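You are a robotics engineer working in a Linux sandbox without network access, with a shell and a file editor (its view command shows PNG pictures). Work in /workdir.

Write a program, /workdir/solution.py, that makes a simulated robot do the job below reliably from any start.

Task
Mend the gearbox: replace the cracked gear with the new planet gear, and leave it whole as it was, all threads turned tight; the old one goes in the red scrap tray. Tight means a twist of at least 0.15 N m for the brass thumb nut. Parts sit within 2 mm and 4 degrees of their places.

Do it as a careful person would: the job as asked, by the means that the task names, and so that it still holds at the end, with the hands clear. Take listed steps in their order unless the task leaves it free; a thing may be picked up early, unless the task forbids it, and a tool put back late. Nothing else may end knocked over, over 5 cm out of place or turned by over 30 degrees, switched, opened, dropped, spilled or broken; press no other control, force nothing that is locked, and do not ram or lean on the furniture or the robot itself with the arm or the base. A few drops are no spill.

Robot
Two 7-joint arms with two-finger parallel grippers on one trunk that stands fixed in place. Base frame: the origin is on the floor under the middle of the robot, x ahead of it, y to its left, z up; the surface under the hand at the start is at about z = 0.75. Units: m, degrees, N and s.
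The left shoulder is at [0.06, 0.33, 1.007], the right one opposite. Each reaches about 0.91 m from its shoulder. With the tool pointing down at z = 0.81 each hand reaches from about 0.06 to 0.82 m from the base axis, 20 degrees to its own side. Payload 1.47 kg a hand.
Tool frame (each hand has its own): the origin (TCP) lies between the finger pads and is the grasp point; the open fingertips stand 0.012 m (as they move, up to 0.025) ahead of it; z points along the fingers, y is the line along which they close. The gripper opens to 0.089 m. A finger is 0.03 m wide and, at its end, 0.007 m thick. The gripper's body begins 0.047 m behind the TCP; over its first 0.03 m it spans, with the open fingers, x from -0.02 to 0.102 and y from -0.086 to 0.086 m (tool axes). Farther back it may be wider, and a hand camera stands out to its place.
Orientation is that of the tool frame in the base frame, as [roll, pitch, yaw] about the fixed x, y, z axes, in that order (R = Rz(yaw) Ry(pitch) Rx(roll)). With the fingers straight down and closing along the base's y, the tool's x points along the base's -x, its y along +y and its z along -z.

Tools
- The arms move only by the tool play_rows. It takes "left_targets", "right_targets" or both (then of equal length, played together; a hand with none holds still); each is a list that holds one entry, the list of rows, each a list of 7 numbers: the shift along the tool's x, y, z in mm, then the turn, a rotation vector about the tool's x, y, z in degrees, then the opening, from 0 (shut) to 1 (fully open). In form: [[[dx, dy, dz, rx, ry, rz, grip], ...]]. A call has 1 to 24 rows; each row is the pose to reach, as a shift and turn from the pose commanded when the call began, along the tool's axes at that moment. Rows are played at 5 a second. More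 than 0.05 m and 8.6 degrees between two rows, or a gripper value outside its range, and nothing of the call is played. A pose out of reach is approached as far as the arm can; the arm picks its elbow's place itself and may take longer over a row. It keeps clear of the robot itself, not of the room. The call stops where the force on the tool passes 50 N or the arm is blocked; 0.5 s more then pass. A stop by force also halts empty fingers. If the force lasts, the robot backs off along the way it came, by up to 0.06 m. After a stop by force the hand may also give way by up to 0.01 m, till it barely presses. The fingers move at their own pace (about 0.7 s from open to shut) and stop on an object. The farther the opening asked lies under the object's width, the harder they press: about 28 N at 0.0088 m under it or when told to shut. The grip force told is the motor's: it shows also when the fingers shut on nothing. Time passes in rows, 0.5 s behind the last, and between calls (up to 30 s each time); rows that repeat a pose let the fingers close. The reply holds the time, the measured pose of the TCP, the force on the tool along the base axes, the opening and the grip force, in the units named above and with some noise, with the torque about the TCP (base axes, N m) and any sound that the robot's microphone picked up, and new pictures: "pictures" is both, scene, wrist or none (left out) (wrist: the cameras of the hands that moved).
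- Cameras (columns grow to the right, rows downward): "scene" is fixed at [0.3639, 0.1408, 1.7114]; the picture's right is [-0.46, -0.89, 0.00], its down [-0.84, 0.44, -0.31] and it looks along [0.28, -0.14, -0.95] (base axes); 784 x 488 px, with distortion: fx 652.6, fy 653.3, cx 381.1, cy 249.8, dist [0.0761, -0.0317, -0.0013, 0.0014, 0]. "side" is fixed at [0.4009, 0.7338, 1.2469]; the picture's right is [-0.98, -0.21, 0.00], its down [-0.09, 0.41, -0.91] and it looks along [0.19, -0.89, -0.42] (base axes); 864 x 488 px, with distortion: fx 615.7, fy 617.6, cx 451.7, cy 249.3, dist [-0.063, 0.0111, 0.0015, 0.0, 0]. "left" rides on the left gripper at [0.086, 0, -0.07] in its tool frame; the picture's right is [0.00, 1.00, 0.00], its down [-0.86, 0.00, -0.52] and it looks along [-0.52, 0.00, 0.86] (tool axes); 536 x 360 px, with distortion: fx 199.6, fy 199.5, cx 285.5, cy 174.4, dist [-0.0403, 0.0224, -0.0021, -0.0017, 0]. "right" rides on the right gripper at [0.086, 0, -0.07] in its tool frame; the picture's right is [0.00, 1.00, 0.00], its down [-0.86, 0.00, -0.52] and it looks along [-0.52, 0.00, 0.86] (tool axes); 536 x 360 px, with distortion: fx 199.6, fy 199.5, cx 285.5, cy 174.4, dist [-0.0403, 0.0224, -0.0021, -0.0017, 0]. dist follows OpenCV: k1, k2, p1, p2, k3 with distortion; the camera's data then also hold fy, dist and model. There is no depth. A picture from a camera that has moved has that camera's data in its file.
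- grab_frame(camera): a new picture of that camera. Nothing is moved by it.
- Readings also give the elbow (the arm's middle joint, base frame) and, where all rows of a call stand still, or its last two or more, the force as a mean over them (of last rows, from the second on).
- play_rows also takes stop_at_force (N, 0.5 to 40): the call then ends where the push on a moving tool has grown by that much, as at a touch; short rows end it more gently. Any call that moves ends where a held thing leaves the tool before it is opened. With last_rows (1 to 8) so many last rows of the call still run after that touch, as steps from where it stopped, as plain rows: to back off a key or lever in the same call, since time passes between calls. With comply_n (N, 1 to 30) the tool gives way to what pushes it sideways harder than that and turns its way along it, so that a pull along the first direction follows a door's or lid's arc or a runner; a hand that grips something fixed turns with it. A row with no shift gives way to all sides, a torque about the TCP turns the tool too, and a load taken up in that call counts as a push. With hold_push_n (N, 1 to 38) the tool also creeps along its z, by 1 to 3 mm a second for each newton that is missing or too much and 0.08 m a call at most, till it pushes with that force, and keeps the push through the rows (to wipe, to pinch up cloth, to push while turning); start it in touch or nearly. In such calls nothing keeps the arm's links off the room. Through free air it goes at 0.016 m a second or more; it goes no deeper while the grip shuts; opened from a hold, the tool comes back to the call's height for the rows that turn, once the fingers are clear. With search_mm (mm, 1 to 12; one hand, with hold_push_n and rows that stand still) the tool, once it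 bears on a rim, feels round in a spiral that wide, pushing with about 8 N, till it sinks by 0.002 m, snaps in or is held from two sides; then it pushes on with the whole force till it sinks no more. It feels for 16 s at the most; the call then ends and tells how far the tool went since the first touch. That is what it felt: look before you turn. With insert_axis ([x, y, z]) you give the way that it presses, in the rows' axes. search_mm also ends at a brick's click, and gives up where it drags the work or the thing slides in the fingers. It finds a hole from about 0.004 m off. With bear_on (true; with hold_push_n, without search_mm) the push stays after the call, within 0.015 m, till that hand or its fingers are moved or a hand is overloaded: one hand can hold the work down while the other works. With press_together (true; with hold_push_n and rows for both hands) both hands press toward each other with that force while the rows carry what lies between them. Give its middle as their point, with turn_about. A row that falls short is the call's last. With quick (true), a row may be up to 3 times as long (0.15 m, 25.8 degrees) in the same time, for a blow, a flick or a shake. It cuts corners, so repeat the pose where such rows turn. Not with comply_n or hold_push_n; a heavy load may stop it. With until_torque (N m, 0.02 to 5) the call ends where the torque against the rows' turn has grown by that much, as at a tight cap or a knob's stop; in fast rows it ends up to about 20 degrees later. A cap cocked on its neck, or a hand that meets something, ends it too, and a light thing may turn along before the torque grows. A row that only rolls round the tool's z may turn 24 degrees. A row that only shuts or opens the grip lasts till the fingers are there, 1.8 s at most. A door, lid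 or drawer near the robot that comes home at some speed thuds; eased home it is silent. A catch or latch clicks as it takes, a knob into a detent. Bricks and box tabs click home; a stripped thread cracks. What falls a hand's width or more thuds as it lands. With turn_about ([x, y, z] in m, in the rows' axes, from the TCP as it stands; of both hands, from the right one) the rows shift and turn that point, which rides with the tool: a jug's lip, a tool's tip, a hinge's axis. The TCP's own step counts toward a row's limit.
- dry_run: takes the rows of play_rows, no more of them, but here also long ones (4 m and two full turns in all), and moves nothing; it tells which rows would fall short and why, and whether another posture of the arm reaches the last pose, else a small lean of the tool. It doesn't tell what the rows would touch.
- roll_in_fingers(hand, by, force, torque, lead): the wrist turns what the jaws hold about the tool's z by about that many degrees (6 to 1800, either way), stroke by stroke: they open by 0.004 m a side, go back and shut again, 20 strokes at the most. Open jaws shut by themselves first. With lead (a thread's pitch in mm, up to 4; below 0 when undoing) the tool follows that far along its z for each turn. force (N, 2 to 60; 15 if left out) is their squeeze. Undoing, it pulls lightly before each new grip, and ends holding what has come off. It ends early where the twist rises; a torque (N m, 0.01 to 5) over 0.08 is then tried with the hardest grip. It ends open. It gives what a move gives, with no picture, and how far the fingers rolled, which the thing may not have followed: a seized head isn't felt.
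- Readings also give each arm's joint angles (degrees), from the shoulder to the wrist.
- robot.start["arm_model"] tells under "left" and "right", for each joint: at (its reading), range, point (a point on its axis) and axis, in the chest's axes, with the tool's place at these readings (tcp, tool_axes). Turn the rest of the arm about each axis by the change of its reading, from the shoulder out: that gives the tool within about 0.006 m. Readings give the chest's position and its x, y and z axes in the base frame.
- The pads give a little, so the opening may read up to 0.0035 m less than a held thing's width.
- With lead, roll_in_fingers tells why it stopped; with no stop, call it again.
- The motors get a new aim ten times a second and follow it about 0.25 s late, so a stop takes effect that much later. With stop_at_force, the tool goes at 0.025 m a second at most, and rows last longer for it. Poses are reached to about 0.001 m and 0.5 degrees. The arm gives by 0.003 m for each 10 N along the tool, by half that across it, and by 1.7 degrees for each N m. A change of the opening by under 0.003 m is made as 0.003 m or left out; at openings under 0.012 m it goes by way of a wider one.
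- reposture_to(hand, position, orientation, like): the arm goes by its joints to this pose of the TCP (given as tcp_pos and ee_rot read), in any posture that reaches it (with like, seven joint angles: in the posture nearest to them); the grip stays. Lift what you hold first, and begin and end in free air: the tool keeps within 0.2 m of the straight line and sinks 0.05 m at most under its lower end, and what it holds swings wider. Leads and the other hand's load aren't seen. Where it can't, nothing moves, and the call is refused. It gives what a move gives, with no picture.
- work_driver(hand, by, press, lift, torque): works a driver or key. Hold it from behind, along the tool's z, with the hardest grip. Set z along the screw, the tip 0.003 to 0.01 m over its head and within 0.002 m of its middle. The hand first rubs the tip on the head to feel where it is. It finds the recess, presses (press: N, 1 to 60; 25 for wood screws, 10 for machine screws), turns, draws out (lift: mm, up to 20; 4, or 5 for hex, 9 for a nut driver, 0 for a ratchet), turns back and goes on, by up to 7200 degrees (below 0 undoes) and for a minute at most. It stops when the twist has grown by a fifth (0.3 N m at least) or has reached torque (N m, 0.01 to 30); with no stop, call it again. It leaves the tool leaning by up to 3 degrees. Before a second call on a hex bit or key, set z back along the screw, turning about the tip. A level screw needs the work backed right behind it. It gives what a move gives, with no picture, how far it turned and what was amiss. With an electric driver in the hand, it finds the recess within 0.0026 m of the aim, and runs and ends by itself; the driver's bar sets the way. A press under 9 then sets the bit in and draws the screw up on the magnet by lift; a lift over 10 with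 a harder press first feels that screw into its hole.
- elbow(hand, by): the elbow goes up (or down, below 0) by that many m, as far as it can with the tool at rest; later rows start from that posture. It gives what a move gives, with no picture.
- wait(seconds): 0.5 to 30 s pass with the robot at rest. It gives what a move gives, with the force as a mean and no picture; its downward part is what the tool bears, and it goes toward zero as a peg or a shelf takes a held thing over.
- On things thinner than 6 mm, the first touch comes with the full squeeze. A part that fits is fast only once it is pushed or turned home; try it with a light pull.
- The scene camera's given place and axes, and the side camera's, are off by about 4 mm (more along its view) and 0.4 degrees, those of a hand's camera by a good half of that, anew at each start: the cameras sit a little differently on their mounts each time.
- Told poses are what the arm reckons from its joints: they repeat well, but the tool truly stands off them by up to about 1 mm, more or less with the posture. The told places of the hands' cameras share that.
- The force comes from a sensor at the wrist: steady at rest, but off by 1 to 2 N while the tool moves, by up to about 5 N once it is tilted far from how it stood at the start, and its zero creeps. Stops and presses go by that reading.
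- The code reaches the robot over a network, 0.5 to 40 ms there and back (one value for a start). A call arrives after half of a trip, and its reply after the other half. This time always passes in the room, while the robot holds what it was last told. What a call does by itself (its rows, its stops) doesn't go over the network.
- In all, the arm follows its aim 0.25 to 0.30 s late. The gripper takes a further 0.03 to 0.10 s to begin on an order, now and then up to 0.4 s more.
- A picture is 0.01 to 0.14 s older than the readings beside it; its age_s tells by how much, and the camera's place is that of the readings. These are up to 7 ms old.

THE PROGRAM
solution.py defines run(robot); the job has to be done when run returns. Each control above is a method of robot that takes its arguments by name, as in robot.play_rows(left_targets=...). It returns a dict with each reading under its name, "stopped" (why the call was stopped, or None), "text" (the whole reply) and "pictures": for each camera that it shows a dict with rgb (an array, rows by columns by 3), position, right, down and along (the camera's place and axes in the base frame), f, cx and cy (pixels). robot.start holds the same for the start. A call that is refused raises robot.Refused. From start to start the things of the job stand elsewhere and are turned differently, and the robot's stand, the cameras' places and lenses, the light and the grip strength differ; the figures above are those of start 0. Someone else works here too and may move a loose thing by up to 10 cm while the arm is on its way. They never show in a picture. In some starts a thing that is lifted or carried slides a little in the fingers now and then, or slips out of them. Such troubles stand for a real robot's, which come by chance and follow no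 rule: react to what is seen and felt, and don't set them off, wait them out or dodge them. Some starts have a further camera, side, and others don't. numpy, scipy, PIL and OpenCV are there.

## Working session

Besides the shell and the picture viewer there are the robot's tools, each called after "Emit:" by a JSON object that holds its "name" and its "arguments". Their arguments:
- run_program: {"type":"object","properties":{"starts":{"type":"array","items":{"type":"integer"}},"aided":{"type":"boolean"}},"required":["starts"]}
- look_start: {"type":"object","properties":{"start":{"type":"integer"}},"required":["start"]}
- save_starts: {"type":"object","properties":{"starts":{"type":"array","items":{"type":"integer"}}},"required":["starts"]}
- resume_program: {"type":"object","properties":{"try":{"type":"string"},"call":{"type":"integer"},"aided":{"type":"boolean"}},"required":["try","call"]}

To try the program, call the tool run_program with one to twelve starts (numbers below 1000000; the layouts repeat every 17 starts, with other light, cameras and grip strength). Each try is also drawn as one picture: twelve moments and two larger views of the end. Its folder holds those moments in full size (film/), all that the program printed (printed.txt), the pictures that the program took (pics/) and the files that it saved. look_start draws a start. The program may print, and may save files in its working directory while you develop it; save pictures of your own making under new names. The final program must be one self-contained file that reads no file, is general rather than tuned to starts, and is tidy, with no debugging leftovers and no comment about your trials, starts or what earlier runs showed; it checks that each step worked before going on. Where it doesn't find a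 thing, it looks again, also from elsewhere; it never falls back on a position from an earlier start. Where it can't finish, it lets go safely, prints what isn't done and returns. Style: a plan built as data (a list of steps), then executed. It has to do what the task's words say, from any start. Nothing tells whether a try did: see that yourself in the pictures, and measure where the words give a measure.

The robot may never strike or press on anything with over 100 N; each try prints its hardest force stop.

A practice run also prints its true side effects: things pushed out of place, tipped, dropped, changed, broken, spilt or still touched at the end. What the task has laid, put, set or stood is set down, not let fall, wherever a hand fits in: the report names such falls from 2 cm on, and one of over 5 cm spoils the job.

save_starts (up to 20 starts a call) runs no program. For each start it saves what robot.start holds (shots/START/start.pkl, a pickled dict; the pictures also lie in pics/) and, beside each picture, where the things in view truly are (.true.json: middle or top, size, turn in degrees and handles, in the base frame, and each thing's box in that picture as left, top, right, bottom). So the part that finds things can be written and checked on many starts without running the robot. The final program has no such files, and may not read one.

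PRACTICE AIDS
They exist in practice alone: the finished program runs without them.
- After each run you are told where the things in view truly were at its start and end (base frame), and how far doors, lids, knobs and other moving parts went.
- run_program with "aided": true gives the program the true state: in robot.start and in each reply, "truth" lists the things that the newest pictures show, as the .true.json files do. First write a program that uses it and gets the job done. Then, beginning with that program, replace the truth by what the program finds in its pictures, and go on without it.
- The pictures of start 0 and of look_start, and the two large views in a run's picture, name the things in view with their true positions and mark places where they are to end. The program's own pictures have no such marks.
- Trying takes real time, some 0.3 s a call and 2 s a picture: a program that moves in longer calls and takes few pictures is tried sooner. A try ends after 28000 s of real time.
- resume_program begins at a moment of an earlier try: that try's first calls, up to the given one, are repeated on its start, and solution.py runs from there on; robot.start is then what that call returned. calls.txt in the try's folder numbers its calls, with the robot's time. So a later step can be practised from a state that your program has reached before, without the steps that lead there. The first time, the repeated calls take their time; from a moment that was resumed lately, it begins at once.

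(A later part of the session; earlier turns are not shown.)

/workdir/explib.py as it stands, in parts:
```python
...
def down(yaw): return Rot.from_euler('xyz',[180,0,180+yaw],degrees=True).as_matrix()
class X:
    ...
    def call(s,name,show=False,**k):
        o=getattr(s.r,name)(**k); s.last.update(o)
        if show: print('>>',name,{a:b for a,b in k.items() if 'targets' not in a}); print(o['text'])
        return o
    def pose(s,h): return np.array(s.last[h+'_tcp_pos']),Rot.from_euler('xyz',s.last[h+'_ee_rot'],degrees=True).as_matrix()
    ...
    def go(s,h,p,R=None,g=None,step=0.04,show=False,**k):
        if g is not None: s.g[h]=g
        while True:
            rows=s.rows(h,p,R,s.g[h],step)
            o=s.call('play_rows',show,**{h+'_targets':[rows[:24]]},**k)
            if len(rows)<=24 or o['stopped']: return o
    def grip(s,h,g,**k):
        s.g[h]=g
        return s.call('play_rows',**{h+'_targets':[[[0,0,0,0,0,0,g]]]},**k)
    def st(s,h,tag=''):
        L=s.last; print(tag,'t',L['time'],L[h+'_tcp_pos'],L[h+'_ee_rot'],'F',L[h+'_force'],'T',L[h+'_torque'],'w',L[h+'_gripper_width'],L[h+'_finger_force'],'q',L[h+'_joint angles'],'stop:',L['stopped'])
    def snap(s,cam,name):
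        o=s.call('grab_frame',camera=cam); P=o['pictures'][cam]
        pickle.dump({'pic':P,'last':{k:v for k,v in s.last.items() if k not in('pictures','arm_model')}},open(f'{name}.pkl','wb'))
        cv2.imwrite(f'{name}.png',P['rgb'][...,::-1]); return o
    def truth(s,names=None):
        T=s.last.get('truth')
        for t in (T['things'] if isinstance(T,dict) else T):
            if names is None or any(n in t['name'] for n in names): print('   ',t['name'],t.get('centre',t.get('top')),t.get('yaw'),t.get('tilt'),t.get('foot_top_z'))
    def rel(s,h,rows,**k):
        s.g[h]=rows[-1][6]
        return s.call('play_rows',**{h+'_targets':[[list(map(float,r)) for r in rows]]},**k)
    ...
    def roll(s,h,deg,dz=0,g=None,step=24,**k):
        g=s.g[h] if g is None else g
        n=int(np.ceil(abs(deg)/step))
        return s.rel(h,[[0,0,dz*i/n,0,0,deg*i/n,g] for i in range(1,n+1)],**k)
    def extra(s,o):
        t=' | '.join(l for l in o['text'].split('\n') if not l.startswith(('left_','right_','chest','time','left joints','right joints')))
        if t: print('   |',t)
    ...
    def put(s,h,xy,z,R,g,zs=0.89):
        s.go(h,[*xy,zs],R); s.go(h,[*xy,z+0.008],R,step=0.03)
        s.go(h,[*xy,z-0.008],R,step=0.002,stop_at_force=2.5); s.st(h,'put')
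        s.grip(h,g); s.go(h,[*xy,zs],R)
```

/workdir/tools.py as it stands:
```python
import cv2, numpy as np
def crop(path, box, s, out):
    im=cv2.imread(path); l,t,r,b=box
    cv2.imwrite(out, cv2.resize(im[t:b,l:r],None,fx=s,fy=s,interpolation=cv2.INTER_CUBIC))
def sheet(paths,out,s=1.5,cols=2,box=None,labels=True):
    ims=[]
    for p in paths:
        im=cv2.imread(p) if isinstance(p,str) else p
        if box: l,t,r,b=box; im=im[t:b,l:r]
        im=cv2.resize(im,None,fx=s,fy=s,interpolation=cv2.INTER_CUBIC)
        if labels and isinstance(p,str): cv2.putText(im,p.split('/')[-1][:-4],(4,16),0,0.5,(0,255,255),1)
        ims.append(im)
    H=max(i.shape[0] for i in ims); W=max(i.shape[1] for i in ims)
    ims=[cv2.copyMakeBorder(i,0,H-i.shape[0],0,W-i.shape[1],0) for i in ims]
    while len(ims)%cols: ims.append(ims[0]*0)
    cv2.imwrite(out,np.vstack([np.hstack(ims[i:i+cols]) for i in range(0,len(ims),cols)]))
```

```bash
cd /workdir; grep -E "^(stroke|put)" runs/005_start0/printed.txt | cut -c1-130 | head -24; python3 -c "
from tools import *
d='runs/005_start0/'
sheet([d+n+'.png' for n in ('d1','d2','d3','d5','d7','d8')],'v/a.png',2.0,3,(155,50,415,310))
sheet([cv2.imread(d+'d8s.png')[240:420,340:560],cv2.imread(d+'d5s.png')[200:380,330:550]],'v/b.png',3.5)
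"; tail -32 runs/005_start0/calls.txt | tr '\n' ';'
```

```text
stroke 0 0.8593 0.8593 [1.6, -0.7, -3.7] [68.4, 56.4, -63.5, 79.7, 50.8, 74.3, 134.2]
stroke 1 0.8585 0.8585 [1.9, 0.1, -6.6] [68.4, 56.7, -63.7, 79.4, 51.2, 74.6, 134.1]
stroke 2 0.8598 0.8598 [1.1, 0.1, -4.4] [68.4, 56.8, -64.1, 79.3, 51.3, 75.0, 134.0]
stroke 3 0.8606 0.8607 [1.9, 0.1, -6.2] [68.1, 56.0, -63.0, 79.4, 50.1, 74.4, 134.6]
stroke 4 0.8612 0.8612 [1.6, -0.7, -6.2] [68.3, 56.6, -63.8, 79.2, 50.9, 75.0, 134.5]
stroke 5 0.8617 0.8617 [2.2, -0.1, -6.7] [68.4, 56.8, -64.2, 79.1, 51.2, 75.2, 134.4]
stroke 6 0.8627 0.865 [0.1, 0.0, -0.5] [68.6, 56.7, -64.7, 78.9, 51.4, 75.7, 134.2]
put t 75.8 [0.5005, 0.0992, 0.7802] [-179.8, -0.1, -179.8] F [0.1, 0.1, 0.0] T [-0.02, 0.02, 0.0] w 0.0228 27.2 q [41.8, 22.6, -14
stroke 0 0.8591 0.8591 [2.3, 0.5, -6.4] [78.9, 50.1, -67.8, 96.0, 49.4, 68.8, 130.9]
stroke 1 0.8596 0.8596 [1.7, -0.3, -7.0] [78.8, 49.9, -67.7, 95.9, 49.4, 68.8, 130.7]
stroke 2 0.8603 0.8603 [1.8, -0.3, -6.5] [78.6, 49.9, -67.8, 95.8, 49.4, 69.1, 130.6]
stroke 3 0.8613 0.8613 [1.8, 0.2, -6.9] [78.6, 49.8, -67.7, 95.6, 49.2, 69.3, 130.8]
stroke 4 0.8621 0.8621 [2.1, 0.7, -6.0] [78.7, 49.7, -67.8, 95.8, 49.2, 69.2, 130.8]
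stroke 5 0.8624 0.8624 [2.4, -0.5, -7.1] [78.5, 49.8, -67.8, 95.5, 49.1, 69.5, 130.9]
stroke 6 0.8631 0.8662 [0.1, 0.1, -1.0] [78.7, 49.6, -68.1, 95.3, 48.7, 69.9, 131.2]
put t 148.4 [0.5006, 0.1606, 0.78] [-179.9, 0.1, 179.8] F [0.2, 0.3, -0.3] T [-0.02, 0.04, -0.01] w 0.0228 27.6 q [39.5, 19.2, -18
stroke 0 0.8588 0.8588 [1.4, 3.0, -4.5] [78.4, 54.5, -67.0, 87.7, 51.4, 72.8, 136.2]
stroke 1 0.8596 0.8596 [4.3, 1.9, -5.4] [78.4, 54.6, -67.3, 87.7, 51.8, 73.0, 136.5]
stroke 2 0.8603 0.8603 [3.4, 2.1, -5.4] [78.4, 54.6, -67.4, 87.5, 51.7, 73.2, 136.5]
stroke 3 0.8606 0.8606 [4.6, 2.0, -5.2] [78.4, 54.2, -67.0, 87.8, 51.3, 72.7, 136.7]
stroke 4 0.8619 0.8619 [4.1, 2.3, -5.1] [78.2, 54.6, -67.4, 87.2, 51.7, 73.5, 136.4]
stroke 5 0.8622 0.8622 [4.1, 1.9, -5.1] [78.3, 54.1, -67.0, 87.5, 51.1, 73.1, 136.6]
stroke 6 0.8629 0.866 [0.0, 0.0, -0.7] [78.7, 54.3, -67.8, 87.4, 51.5, 73.6, 136.3]
put t 221.0 [0.5603, 0.1413, 0.7893] [-179.6, 0.1, -179.9] F [-0.5, 1.8, 0.6] T [-0.17, -0.02, -0.03] w 0.0228 28.4 q [38.4, 27.7,
106 220.1 s play_rows;107 221.0 s play_rows;108 222.0 s play_rows;109 223.2 s play_rows;110 224.1 s play_rows;111 224.1 s grab_frame;112 224.2 s grab_frame;113 225.2 s play_rows;114 226.5 s play_rows;115 226.6 s grab_frame;116 227.9 s play_rows;117 227.9 s grab_frame;118 230.3 s play_rows;119 230.3 s grab_frame;120 231.5 s play_rows;121 231.5 s grab_frame;122 234.7 s play_rows;123 234.7 s grab_frame;124 234.7 s grab_frame;125 236.3 s play_rows;126 238.1 s play_rows;127 240.0 s play_rows;128 241.0 s play_rows;129 242.1 s play_rows;130 242.1 s grab_frame;131 244.5 s play_rows;132 244.5 s grab_frame;133 245.7 s play_rows;134 245.7 s grab_frame;135 247.6 s play_rows;136 247.6 s grab_frame;137 247.7 s grab_frame;
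```

View /workdir/v/a.png

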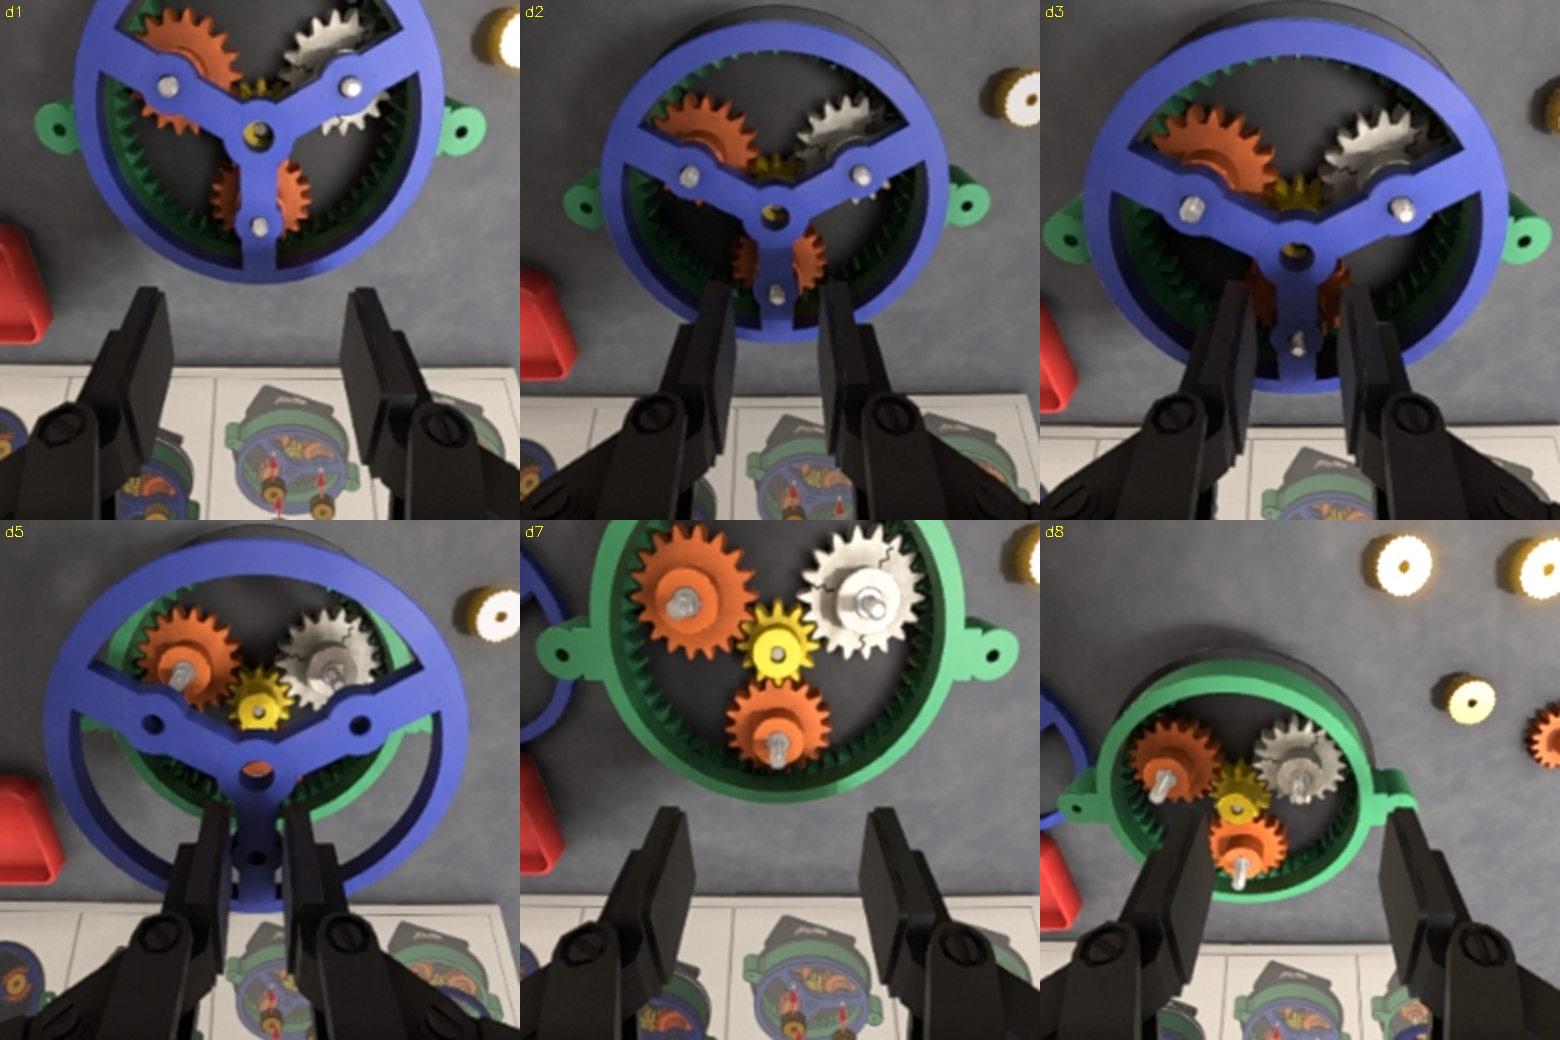

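View /workdir/v/b.png

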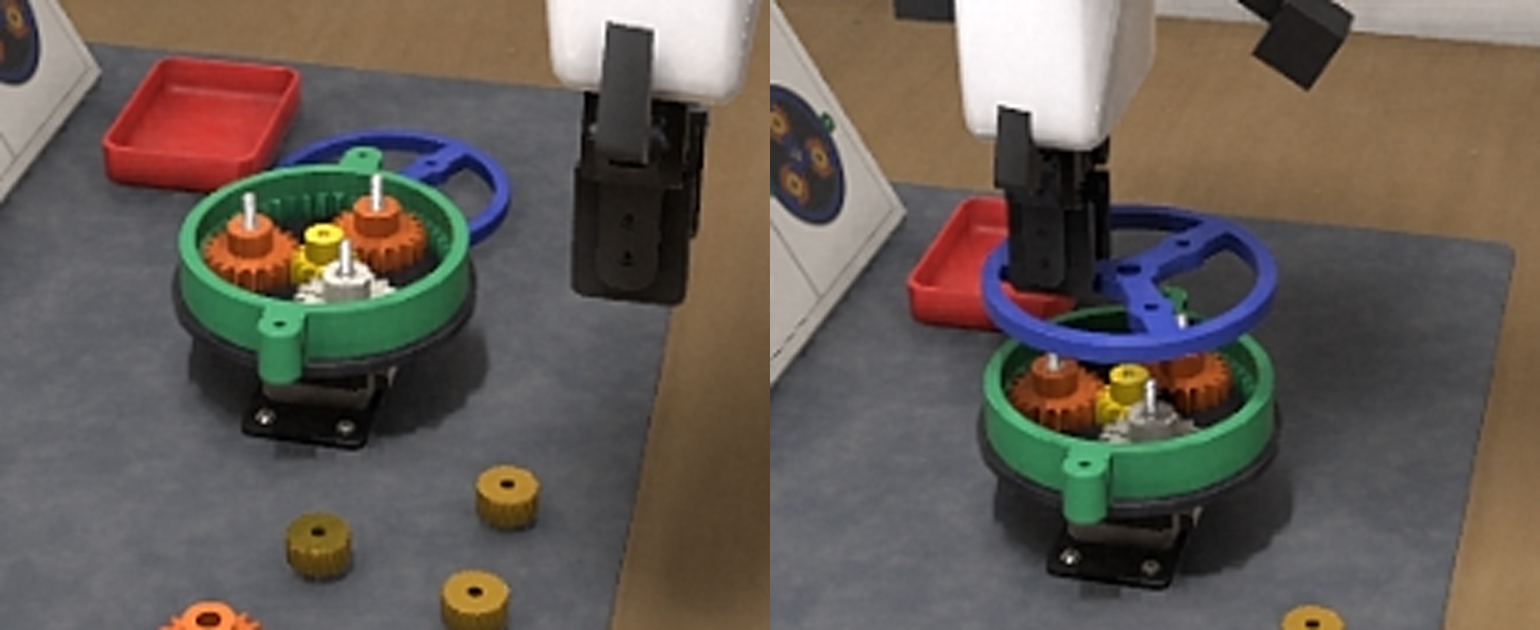

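```bash
cd /workdir; cat > exp5.py <<'E'
def run(robot):
    x=X(robot); h='left'
    x.call('wait',seconds=0.5)
    x.g[h]=0.3
    S=np.array([0.571,0.056]); u=np.array([np.cos(np.radians(120)),np.sin(np.radians(120))]); G=S-0.003*u
    x.go(h,[*G,0.88],down(120),g=0.27); x.snap(h,'e1')
    x.go(h,[*G,0.8375],down(120),step=0.003,stop_at_force=3); x.st(h,'at'); x.snap(h,'e2')
    x.grip(h,0); x.st(h,'grip')
    x.go(h,[*G,0.885],down(120),step=0.003,stop_at_force=10); x.st(h,'lift'); x.snap(h,'e3'); x.truth(['gear'])
    x.go(h,[0.66,0.2,0.89],down(0))
    x.put(h,(0.66,0.2),0.789,down(0),0.4)
    x.go(h,[0.62,0.04,0.88],down(0),g=0.6); x.snap(h,'e4')
    x.go(h,[0.45,0.2,0.95],down(0),g=0.3); x.snap('side','e4s')
    v=np.array([np.cos(np.radians(18)),np.sin(np.radians(18))]); N=np.array([0.583,0.2])-0.003*v
    x.go(h,[*(N+0.06*v),0.83],down(18),g=0.6); x.snap(h,'e5')
    x.go(h,[*N,0.83],down(18),g=0.3); x.snap(h,'e6')
    x.go(h,[*N,0.7885],down(18),step=0.004,stop_at_force=3); x.st(h,'at'); x.grip(h,0); x.st(h,'grip'); x.snap(h,'e7')
    x.go(h,[*N,0.89],down(18)); x.snap(h,'e8')
    u2=np.array([np.cos(np.radians(110)),np.sin(np.radians(110))]); G2=S-0.003*u2
    x.go(h,[*G2,0.88],down(110)); x.snap(h,'e9'); x.truth(['gear'])
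    x.go(h,[*G2,0.835],down(110),step=0.003,stop_at_force=4); x.st(h,'in'); x.snap(h,'e10'); x.truth(['gear'])
    for k in range(3):
        x.rel(h,[[0,0,0,0,0,-3.3,0]],turn_about=[-0.003,0,0])
        p,R=x.pose(h); x.go(h,[p[0],p[1],0.835],R,step=0.003,stop_at_force=4); x.st(h,'in')
    x.snap(h,'e11'); x.truth(['gear'])
    x.grip(h,0.27); p,R=x.pose(h); x.go(h,p+[0,0,0.05],R); x.snap(h,'e12'); x.truth(['gear'])
E
cat explib.py exp5.py > solution.py
```

```text
(no output)
```

Emit:
{"name": "resume_program", "arguments": {"try": "runs/005_start0", "call": 135, "aided": true}}

```text
start 0: the program ran to its end; ended at 299 s after 41 calls; force stops 0; side effects: none; picture: runs/006_start0/film.png
truly, at the start (base frame, m): sun gear middle [0.586, 0.03, 0.811], turned -90.0 degrees; planet gear middle [0.616, 0.03, 0.811], turned 10.0 degrees; planet gear middle [0.583, 0.2, 0.762], turned 28.0 degrees; planet gear middle [0.571, 0.004, 0.811], turned -110.0 degrees; ring gear middle [0.586, 0.03, 0.811], turned -90.0 degrees; gearbox cover middle [0.586, 0.03, 0.826], turned -90.0 degrees; brass thumb nut middle [0.616, 0.03, 0.837], turned -90.0 degrees; brass thumb nut middle [0.571, 0.056, 0.837], turned -90.0 degrees; brass thumb nut middle [0.571, 0.004, 0.837], turned -90.0 degrees; cracked gear middle [0.571, 0.056, 0.811], turned 130.0 degrees; scrap top [0.693, -0.154, 0.756], turned 91.0 degrees; nozzle case middle [0.471, 0.365, 0.773], turned -90.0 degrees; glue stick middle [0.561, 0.365, 0.793], turned -90.0 degrees; grease pot middle [0.471, 0.445, 0.771], turned -90.0 degrees; cleaner bottle middle [0.561, 0.445, 0.8], turned -90.0 degrees; red scrap tray middle [0.693, -0.154, 0.763], turned 91.0 degrees
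truly, at the end (base frame, m): sun gear middle [0.586, 0.03, 0.811], turned -91.0 degrees; planet gear middle [0.616, 0.03, 0.811], turned 10.0 degrees; planet gear middle [0.571, 0.056, 0.811], turned 131.0 degrees; planet gear middle [0.571, 0.004, 0.811], turned -110.0 degrees; ring gear middle [0.586, 0.03, 0.811], turned -90.0 degrees; gearbox cover middle [0.594, -0.121, 0.756], turned -90.0 degrees; brass thumb nut middle [0.501, 0.099, 0.759], turned -30.0 degrees; brass thumb nut middle [0.501, 0.16, 0.759], turned -31.0 degrees; brass thumb nut middle [0.561, 0.141, 0.759], turned -34.0 degrees; cracked gear middle [0.663, 0.2, 0.762], turned 11.0 degrees; scrap top [0.693, -0.154, 0.756], turned 91.0 degrees; red scrap tray middle [0.693, -0.154, 0.763], turned 91.0 degrees; gearbox leaflet middle [0.863, -0.001, 0.885], turned -90.0 degrees; glue stick middle [0.561, 0.365, 0.793], turned -90.0 degrees; nozzle case middle [0.471, 0.365, 0.773], turned -90.0 degrees; cleaner bottle middle [0.561, 0.445, 0.8], turned -90.0 degrees
mmanded pose now lies on the row's line, as far along as the tool got
    sun gear [0.586, 0.03, 0.811] -92.0 0 [0.801, 0.821]
    planet gear [0.616, 0.03, 0.811] 10.0 0 [0.801, 0.821]
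    planet gear [0.572, 0.056, 0.832] 120.0 1 [0.821, 0.843]
    planet gear [0.571, 0.004, 0.811] -110.0 0 [0.801, 0.821]
    ring gear [0.586, 0.03, 0.811] -90.0 0 [0.801, 0.821]
    gearbox cover [0.594, -0.121, 0.756] -90.0 0 [0.752, 0.76]
    cracked gear [0.663, 0.2, 0.762] 11.0 0 [0.752, 0.772]
    gearbox leaflet [0.863, -0.001, 0.885] -90.0 0 [0.752, 1.017]
in t 293.1 [0.5728, 0.0533, 0.8577] [-180.0, 0.1, -66.7] F [0.0, 0.3, -0.6] T [-0.03, -0.01, -0.01] w 0.0177 28.0 q [32.1, 28.0, -4.4, 97.7, 2.5, 54.4, -39.9] stop: stopped in row 3 (left hand): the force on the tool changed by as much as was asked; the commanded pose now lies on the row's line, as far along as the tool got
in t 294.9 [0.5729, 0.0531, 0.8571] [-180.0, 0.1, -63.7] F [0.3, 0.2, -0.5] T [-0.01, 0.06, -0.01] w 0.0177 27.4 q [32.4, 28.1, -4.8, 97.7, 2.7, 54.4, -37.1] stop: stopped in row 3 (left hand): the force on the tool changed by as much as was asked; the commanded pose now lies on the row's line, as far along as the tool got
in t 296.7 [0.5729, 0.0531, 0.8569] [180.0, 0.1, -60.3] F [0.3, 0.2, -0.3] T [-0.01, 0.04, -0.01] w 0.0177 28.1 q [32.8, 28.1, -5.2, 97.7, 3.0, 54.4, -33.9] stop: stopped in row 3 (left hand): the force on the tool changed by as much as was asked; the commanded pose now lies on the row's line, as far along as the tool got
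    sun gear [0.586, 0.03, 0.811] -92.0 0 [0.801, 0.821]
    planet gear [0.616, 0.03, 0.811] 10.0 0 [0.801, 0.821]
    planet gear [0.572, 0.056, 0.831] 131.0 4 [0.819, 0.843]
    planet gear [0.571, 0.004, 0.811] -110.0 0 [0.801, 0.821]
    ring gear [0.586, 0.03, 0.811] -90.0 0 [0.801, 0.821]
    gearbox cover [0.594, -0.121, 0.756] -90.0 0 [0.752, 0.76]
    cracked gear [0.663, 0.2, 0.762] 11.0 0 [0.752, 0.772]
    gearbox leaflet [0.863, -0.001, 0.885] -90.0 0 [0.752, 1.017]
    sun gear [0.586, 0.03, 0.811] -91.0 0 [0.801, 0.821]
    planet gear [0.616, 0.03, 0.811] 10.0 0 [0.801, 0.821]
    planet gear [0.571, 0.056, 0.811] 131.0 0 [0.801, 0.821]
    planet gear [0.571, 0.004, 0.811] -110.0 0 [0.801, 0.821]
    ring gear [0.586, 0.03, 0.811] -90.0 0 [0.801, 0.821]
    gearbox cover [0.594, -0.121, 0.756] -90.0 0 [0.752, 0.76]
    cracked gear [0.663, 0.2, 0.762] 11.0 0 [0.752, 0.772]
    gearbox leaflet [0.863, -0.001, 0.885] -90.0 0 [0.752, 1.017]
```

```bash
cd /workdir; grep -vE "^    " runs/006_start0/printed.txt | cut -c1-130 | head -8; grep -E "^    (sun|cracked|planet)" runs/006_start0/printed.txt | head -10;  python3 -c "
from tools import *
d='runs/006_start0/'
sheet([d+n+'.png' for n in ('e2','e3','e4','e5','e7','e9','e10','e11')],'v/a.png',2.2,4,(195,90,375,290))
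sheet([cv2.imread(d+'e4s.png')[260:360,380:500]],'v/b.png',7,1)
"
```

```text
at t 256.8 [0.5731, 0.054, 0.8377] [-179.9, 0.2, -60.2] F [0.1, 0.5, -0.5] T [-0.07, 0.02, -0.01] w 0.0239 0.1 q [35.2, 29.8, -8.0
grip t 257.8 [0.5726, 0.0536, 0.8377] [180.0, 0.2, -59.7] F [-1.5, -0.3, 0.0] T [-0.11, 0.04, 0.0] w 0.0177 28.1 q [35.2, 29.8, -8
lift t 261.5 [0.5731, 0.0541, 0.8854] [179.9, 0.1, -60.2] F [-0.1, 0.3, -0.9] T [-0.03, -0.02, -0.01] w 0.0177 27.6 q [34.9, 26.2,
put t 269.3 [0.6598, 0.1998, 0.7889] [-179.8, 0.0, 179.7] F [-0.3, 0.1, -0.2] T [-0.01, -0.01, -0.01] w 0.0177 28.0 q [7.3, 39.7, 
at t 283.3 [0.5804, 0.1987, 0.788] [179.6, -0.2, -161.8] F [0.6, 0.0, -0.2] T [0.0, 0.09, -0.01] w 0.0269 0.0 q [9.9, 27.1, 4.7, 1
grip t 284.5 [0.5805, 0.1986, 0.7883] [179.6, -0.1, -161.8] F [0.6, -0.3, 0.0] T [0.03, 0.08, -0.01] w 0.0177 27.7 q [9.9, 27.1, 4
in t 291.2 [0.5728, 0.0533, 0.858] [180.0, 0.1, -70.1] F [-0.2, 0.3, -0.3] T [-0.01, 0.01, -0.01] w 0.0177 28.5 q [31.7, 28.0, -3.
in t 293.1 [0.5728, 0.0533, 0.8577] [-180.0, 0.1, -66.7] F [0.0, 0.3, -0.6] T [-0.03, -0.01, -0.01] w 0.0177 28.0 q [32.1, 28.0, -
    sun gear [0.586, 0.03, 0.811] -92.0 0 [0.801, 0.821]
    planet gear [0.616, 0.03, 0.811] 10.0 0 [0.801, 0.821]
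    planet gear [0.583, 0.2, 0.762] 28.0 0 [0.752, 0.772]
    planet gear [0.571, 0.004, 0.811] -110.0 0 [0.801, 0.821]
    cracked gear [0.572, 0.057, 0.859] 131.0 0 [0.849, 0.869]
    sun gear [0.586, 0.03, 0.811] -92.0 0 [0.801, 0.821]
    planet gear [0.616, 0.03, 0.811] 10.0 0 [0.801, 0.821]
    planet gear [0.572, 0.056, 0.853] 120.0 0 [0.843, 0.864]
    planet gear [0.571, 0.004, 0.811] -110.0 0 [0.801, 0.821]
    cracked gear [0.663, 0.2, 0.762] 11.0 0 [0.752, 0.772]
```

View /workdir/v/a.png

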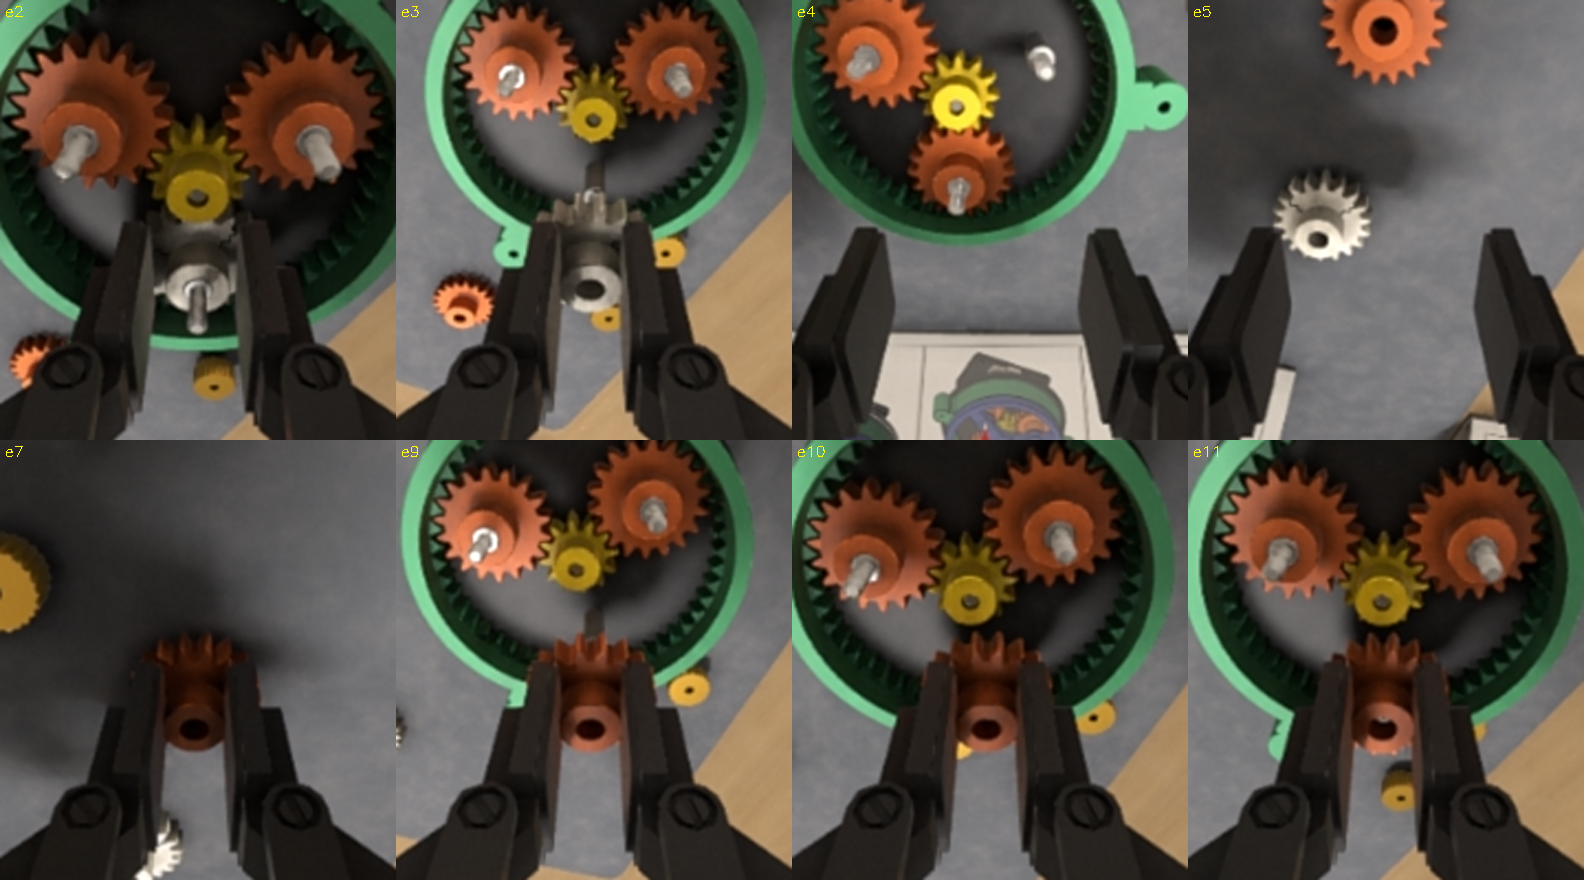

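View /workdir/v/b.png

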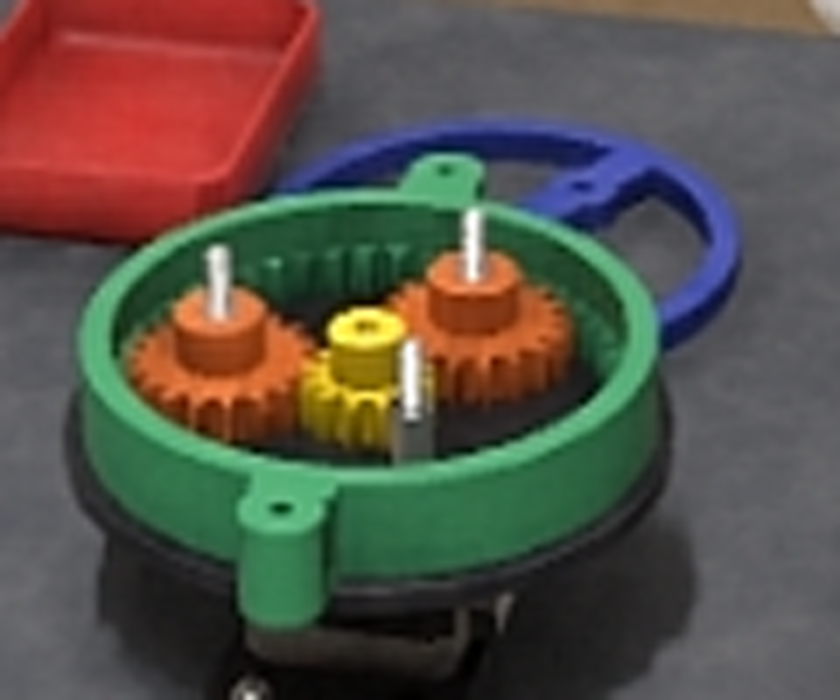

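```bash
cd /workdir; cat > exp6.py <<'E'
def run(robot):
    x=X(robot); h='left'
    x.call('wait',seconds=0.5)
    x.g[h]=0.3
    x.go(h,[0.5,0.0,0.93],down(0))
    x.go(h,[0.62,-0.1207,0.87],down(0))
    x.go(h,[0.66,-0.12,0.82],down(0)); x.snap(h,'f0')
    x.go(h,[0.6205,-0.1207,0.80],down(0)); x.go(h,[0.6205,-0.1207,0.7787],down(0),step=0.004,stop_at_force=3); x.grip(h,0); x.st(h,'grip'); x.snap(h,'f1')
    x.go(h,[0.62,-0.12,0.885],down(0)); x.go(h,[0.612,0.03,0.885],down(0))
    x.go(h,[0.6135,0.031,0.866],down(0)); x.st(h,'above'); x.snap(h,'f2'); x.truth(['cover'])
    x.go(h,[0.6135,0.031,0.846],down(0),step=0.001,stop_at_force=2); x.st(h,'touch');x.snap(h,'f3'); x.truth(['cover'])
    o=x.rel(h,[[0,0,0,0,0,0,0]]*4,hold_push_n=4,search_mm=3); x.st(h,'search'); x.extra(o); x.snap(h,'f4'); x.truth(['cover'])
    x.grip(h,0.3); p,R=x.pose(h); x.go(h,p+[0,0,0.04],R); x.snap(h,'f5'); x.truth(['cover','ring'])
    for K,S,off in [((0.501,0.16),(0.616,0.03),(0,0)),((0.501,0.099),(0.571,0.004),(0.001,0.001))]:
        x.go(h,[*K,0.89],down(0),g=0.4); x.go(h,[*K,0.80],down(0)); x.go(h,[*K,0.7805],down(0),step=0.005); x.grip(h,0.12); x.st(h,'nut')
        x.go(h,[*K,0.89],down(0)); S=np.array(S)+off
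        x.go(h,[*S,0.88],down(0)); x.roll(h,312); R=down(312)
        x.go(h,[*S,0.867],R); x.st(h,'above'); x.snap(h,'g1'); x.truth(['nut'])
        x.go(h,[*S,0.858],R,step=0.001,stop_at_force=2); x.st(h,'touch'); x.snap(h,'g2'); x.truth(['nut'])
        if off[0]:
            o=x.rel(h,[[0,0,0,0,0,0,0.12]]*4,hold_push_n=4,search_mm=3); x.st(h,'search'); x.extra(o); x.snap(h,'g2'); x.truth(['nut'])
        x.rel(h,[[0,0,1,0,0,0,0.12]]); x.st(h,'push')
        for i in range(10):
            o=x.roll(h,312,dz=0.69,until_torque=0.1); x.st(h,'turn'); x.extra(o)
            if i<2: x.snap(h,'g3'); x.truth(['nut'])
            if o['stopped']: break
            x.rel(h,[[0,0,0,0,0,0,0.36],[0,0,0,0,0,0,0.36]]+[[0,0,0,0,0,-24*k,0.36] for k in range(1,14)]); x.grip(h,0.12)
        x.snap(h,'g4'); x.truth(['nut'])
        x.grip(h,0)
        for i in range(6):
            o=x.roll(h,5,step=2.5); x.st(h,'tight'); x.extra(o)
            if abs(x.last['left_torque'][2])>0.25: break
        x.snap(h,'g5'); x.truth(['nut'])
        x.grip(h,0.36); p,R=x.pose(h); x.go(h,p+[0,0,0.03],R)
        yaw=(x.last['left_ee_rot'][2]-180+10)%360-10
        x.roll(h,yaw+0.01)
E
cat explib.py exp6.py > solution.py
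```

```text
(no output)
```

Emit:
{"name": "resume_program", "arguments": {"try": "runs/005_start0", "call": 135, "aided": true}}

```text
start 0: the program ran to its end; ended at 455 s after 118 calls; force stops 0; side effects: none; picture: runs/007_start0/film.png
truly, at the start (base frame, m): sun gear middle [0.586, 0.03, 0.811], turned -90.0 degrees; planet gear middle [0.616, 0.03, 0.811], turned 10.0 degrees; planet gear middle [0.583, 0.2, 0.762], turned 28.0 degrees; planet gear middle [0.571, 0.004, 0.811], turned -110.0 degrees; ring gear middle [0.586, 0.03, 0.811], turned -90.0 degrees; gearbox cover middle [0.586, 0.03, 0.826], turned -90.0 degrees; brass thumb nut middle [0.616, 0.03, 0.837], turned -90.0 degrees; brass thumb nut middle [0.571, 0.056, 0.837], turned -90.0 degrees; brass thumb nut middle [0.571, 0.004, 0.837], turned -90.0 degrees; cracked gear middle [0.571, 0.056, 0.811], turned 130.0 degrees; scrap top [0.693, -0.154, 0.756], turned 91.0 degrees; nozzle case middle [0.471, 0.365, 0.773], turned -90.0 degrees; glue stick middle [0.561, 0.365, 0.793], turned -90.0 degrees; grease pot middle [0.471, 0.445, 0.771], turned -90.0 degrees; cleaner bottle middle [0.561, 0.445, 0.8], turned -90.0 degrees; red scrap tray middle [0.693, -0.154, 0.763], turned 91.0 degrees
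truly, at the end (base frame, m): sun gear middle [0.586, 0.03, 0.811], turned -90.0 degrees; planet gear middle [0.616, 0.03, 0.811], turned 10.0 degrees; planet gear middle [0.583, 0.2, 0.762], turned 28.0 degrees; planet gear middle [0.571, 0.004, 0.811], turned -110.0 degrees; ring gear middle [0.586, 0.03, 0.811], turned -90.0 degrees; gearbox cover middle [0.586, 0.03, 0.826], turned -90.0 degrees; brass thumb nut middle [0.571, 0.004, 0.837], turned -58.0 degrees; brass thumb nut middle [0.616, 0.03, 0.837], turned -27.0 degrees; brass thumb nut middle [0.561, 0.141, 0.759], turned -34.0 degrees; cracked gear middle [0.571, 0.056, 0.811], turned 130.0 degrees; scrap top [0.693, -0.154, 0.756], turned 91.0 degrees; red scrap tray middle [0.693, -0.154, 0.763], turned 91.0 degrees; gearbox leaflet middle [0.863, -0.001, 0.885], turned -90.0 degrees; glue stick middle [0.561, 0.365, 0.793], turned -90.0 degrees; nozzle case middle [0.471, 0.365, 0.773], turned -90.0 degrees
, 3.6, 0.5] T [0.02, 0.21, 0.01] w 0.0223 28.1 q [-15.4, 84.2, 98.6, 84.0, -85.3, 100.2, -175.0] stop: None
   | stops so far: 1
turn t 428.0 [0.5711, 0.0033, 0.8561] [179.7, -0.9, 115.7] F [-5.4, 3.6, 0.7] T [0.18, -0.05, 0.01] w 0.0223 28.0 q [-15.7, 84.3, 98.5, 84.2, -85.3, 100.0, -175.0] stop: None
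   | stops so far: 1
turn t 436.8 [0.571, 0.0032, 0.8557] [179.7, -0.9, 115.7] F [-5.8, 3.3, 1.0] T [0.15, -0.08, 0.01] w 0.0223 28.2 q [-15.7, 84.3, 98.5, 84.3, -85.4, 99.9, -174.9] stop: None
   | stops so far: 1
turn t 445.5 [0.5721, 0.0038, 0.8554] [179.2, 0.1, -175.0] F [0.3, 0.1, -0.5] T [0.05, -0.09, -0.16] w 0.0228 28.0 q [-16.1, 83.5, 97.5, 84.5, -84.5, 98.9, -105.8] stop: stopped in row 11 (left hand): the torque grew by the amount asked; the commanded pose is now the measured one
   | stops so far: 1 | stopped in row 11 (left hand): the torque grew by the amount asked; the commanded pose is now the measured one
    brass thumb nut [0.571, 0.004, 0.837] -54.0 0 [0.83, 0.845]
    brass thumb nut [0.616, 0.03, 0.837] -27.0 0 [0.83, 0.845]
    brass thumb nut [0.561, 0.141, 0.759] -34.0 0 [0.752, 0.767]
tight t 447.3 [0.5721, 0.0038, 0.8554] [179.4, 0.2, -179.5] F [-0.5, 0.4, -0.7] T [-0.12, -0.08, 0.2] w 0.0223 28.0 q [-16.3, 83.3, 97.4, 84.8, -84.4, 98.4, -110.2] stop: None
   | stops so far: 1
tight t 448.2 [0.5721, 0.0036, 0.8554] [179.3, -0.1, 175.4] F [-0.4, -0.3, -1.0] T [0.06, -0.11, 0.21] w 0.0228 28.3 q [-16.2, 83.2, 97.2, 84.6, -84.0, 98.4, -115.4] stop: None
   | stops so far: 1
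tight t 449.2 [0.5723, 0.0035, 0.8554] [179.3, 0.1, 170.5] F [0.2, 0.2, -0.5] T [-0.19, 0.06, 0.25] w 0.0228 28.0 q [-16.3, 83.0, 97.0, 84.7, -84.0, 98.1, -120.2] stop: None
   | stops so far: 1
tight t 450.2 [0.5722, 0.0034, 0.8553] [179.4, -0.1, 165.5] F [-0.3, -0.1, -0.5] T [0.05, -0.03, 0.13] w 0.0228 28.0 q [-16.1, 83.7, 97.7, 84.6, -84.6, 98.8, -125.2] stop: None
   | stops so far: 1
tight t 451.2 [0.5722, 0.0034, 0.8552] [179.2, -0.2, 160.3] F [2.1, -0.7, -0.2] T [-0.11, -0.01, 0.08] w 0.0228 27.2 q [-16.0, 83.4, 97.5, 84.5, -84.4, 98.8, -130.4] stop: None
   | stops so far: 1
tight t 452.1 [0.572, 0.0034, 0.8552] [179.4, -0.2, 155.7] F [-0.3, -0.3, -0.4] T [0.03, -0.09, 0.1] w 0.0223 27.8 q [-16.2, 83.3, 97.4, 84.7, -84.3, 98.4, -135.1] stop: None
   | stops so far: 1
    brass thumb nut [0.571, 0.004, 0.837] -58.0 0 [0.83, 0.845]
    brass thumb nut [0.616, 0.03, 0.837] -27.0 0 [0.83, 0.845]
    brass thumb nut [0.561, 0.141, 0.759] -34.0 0 [0.752, 0.767]
```

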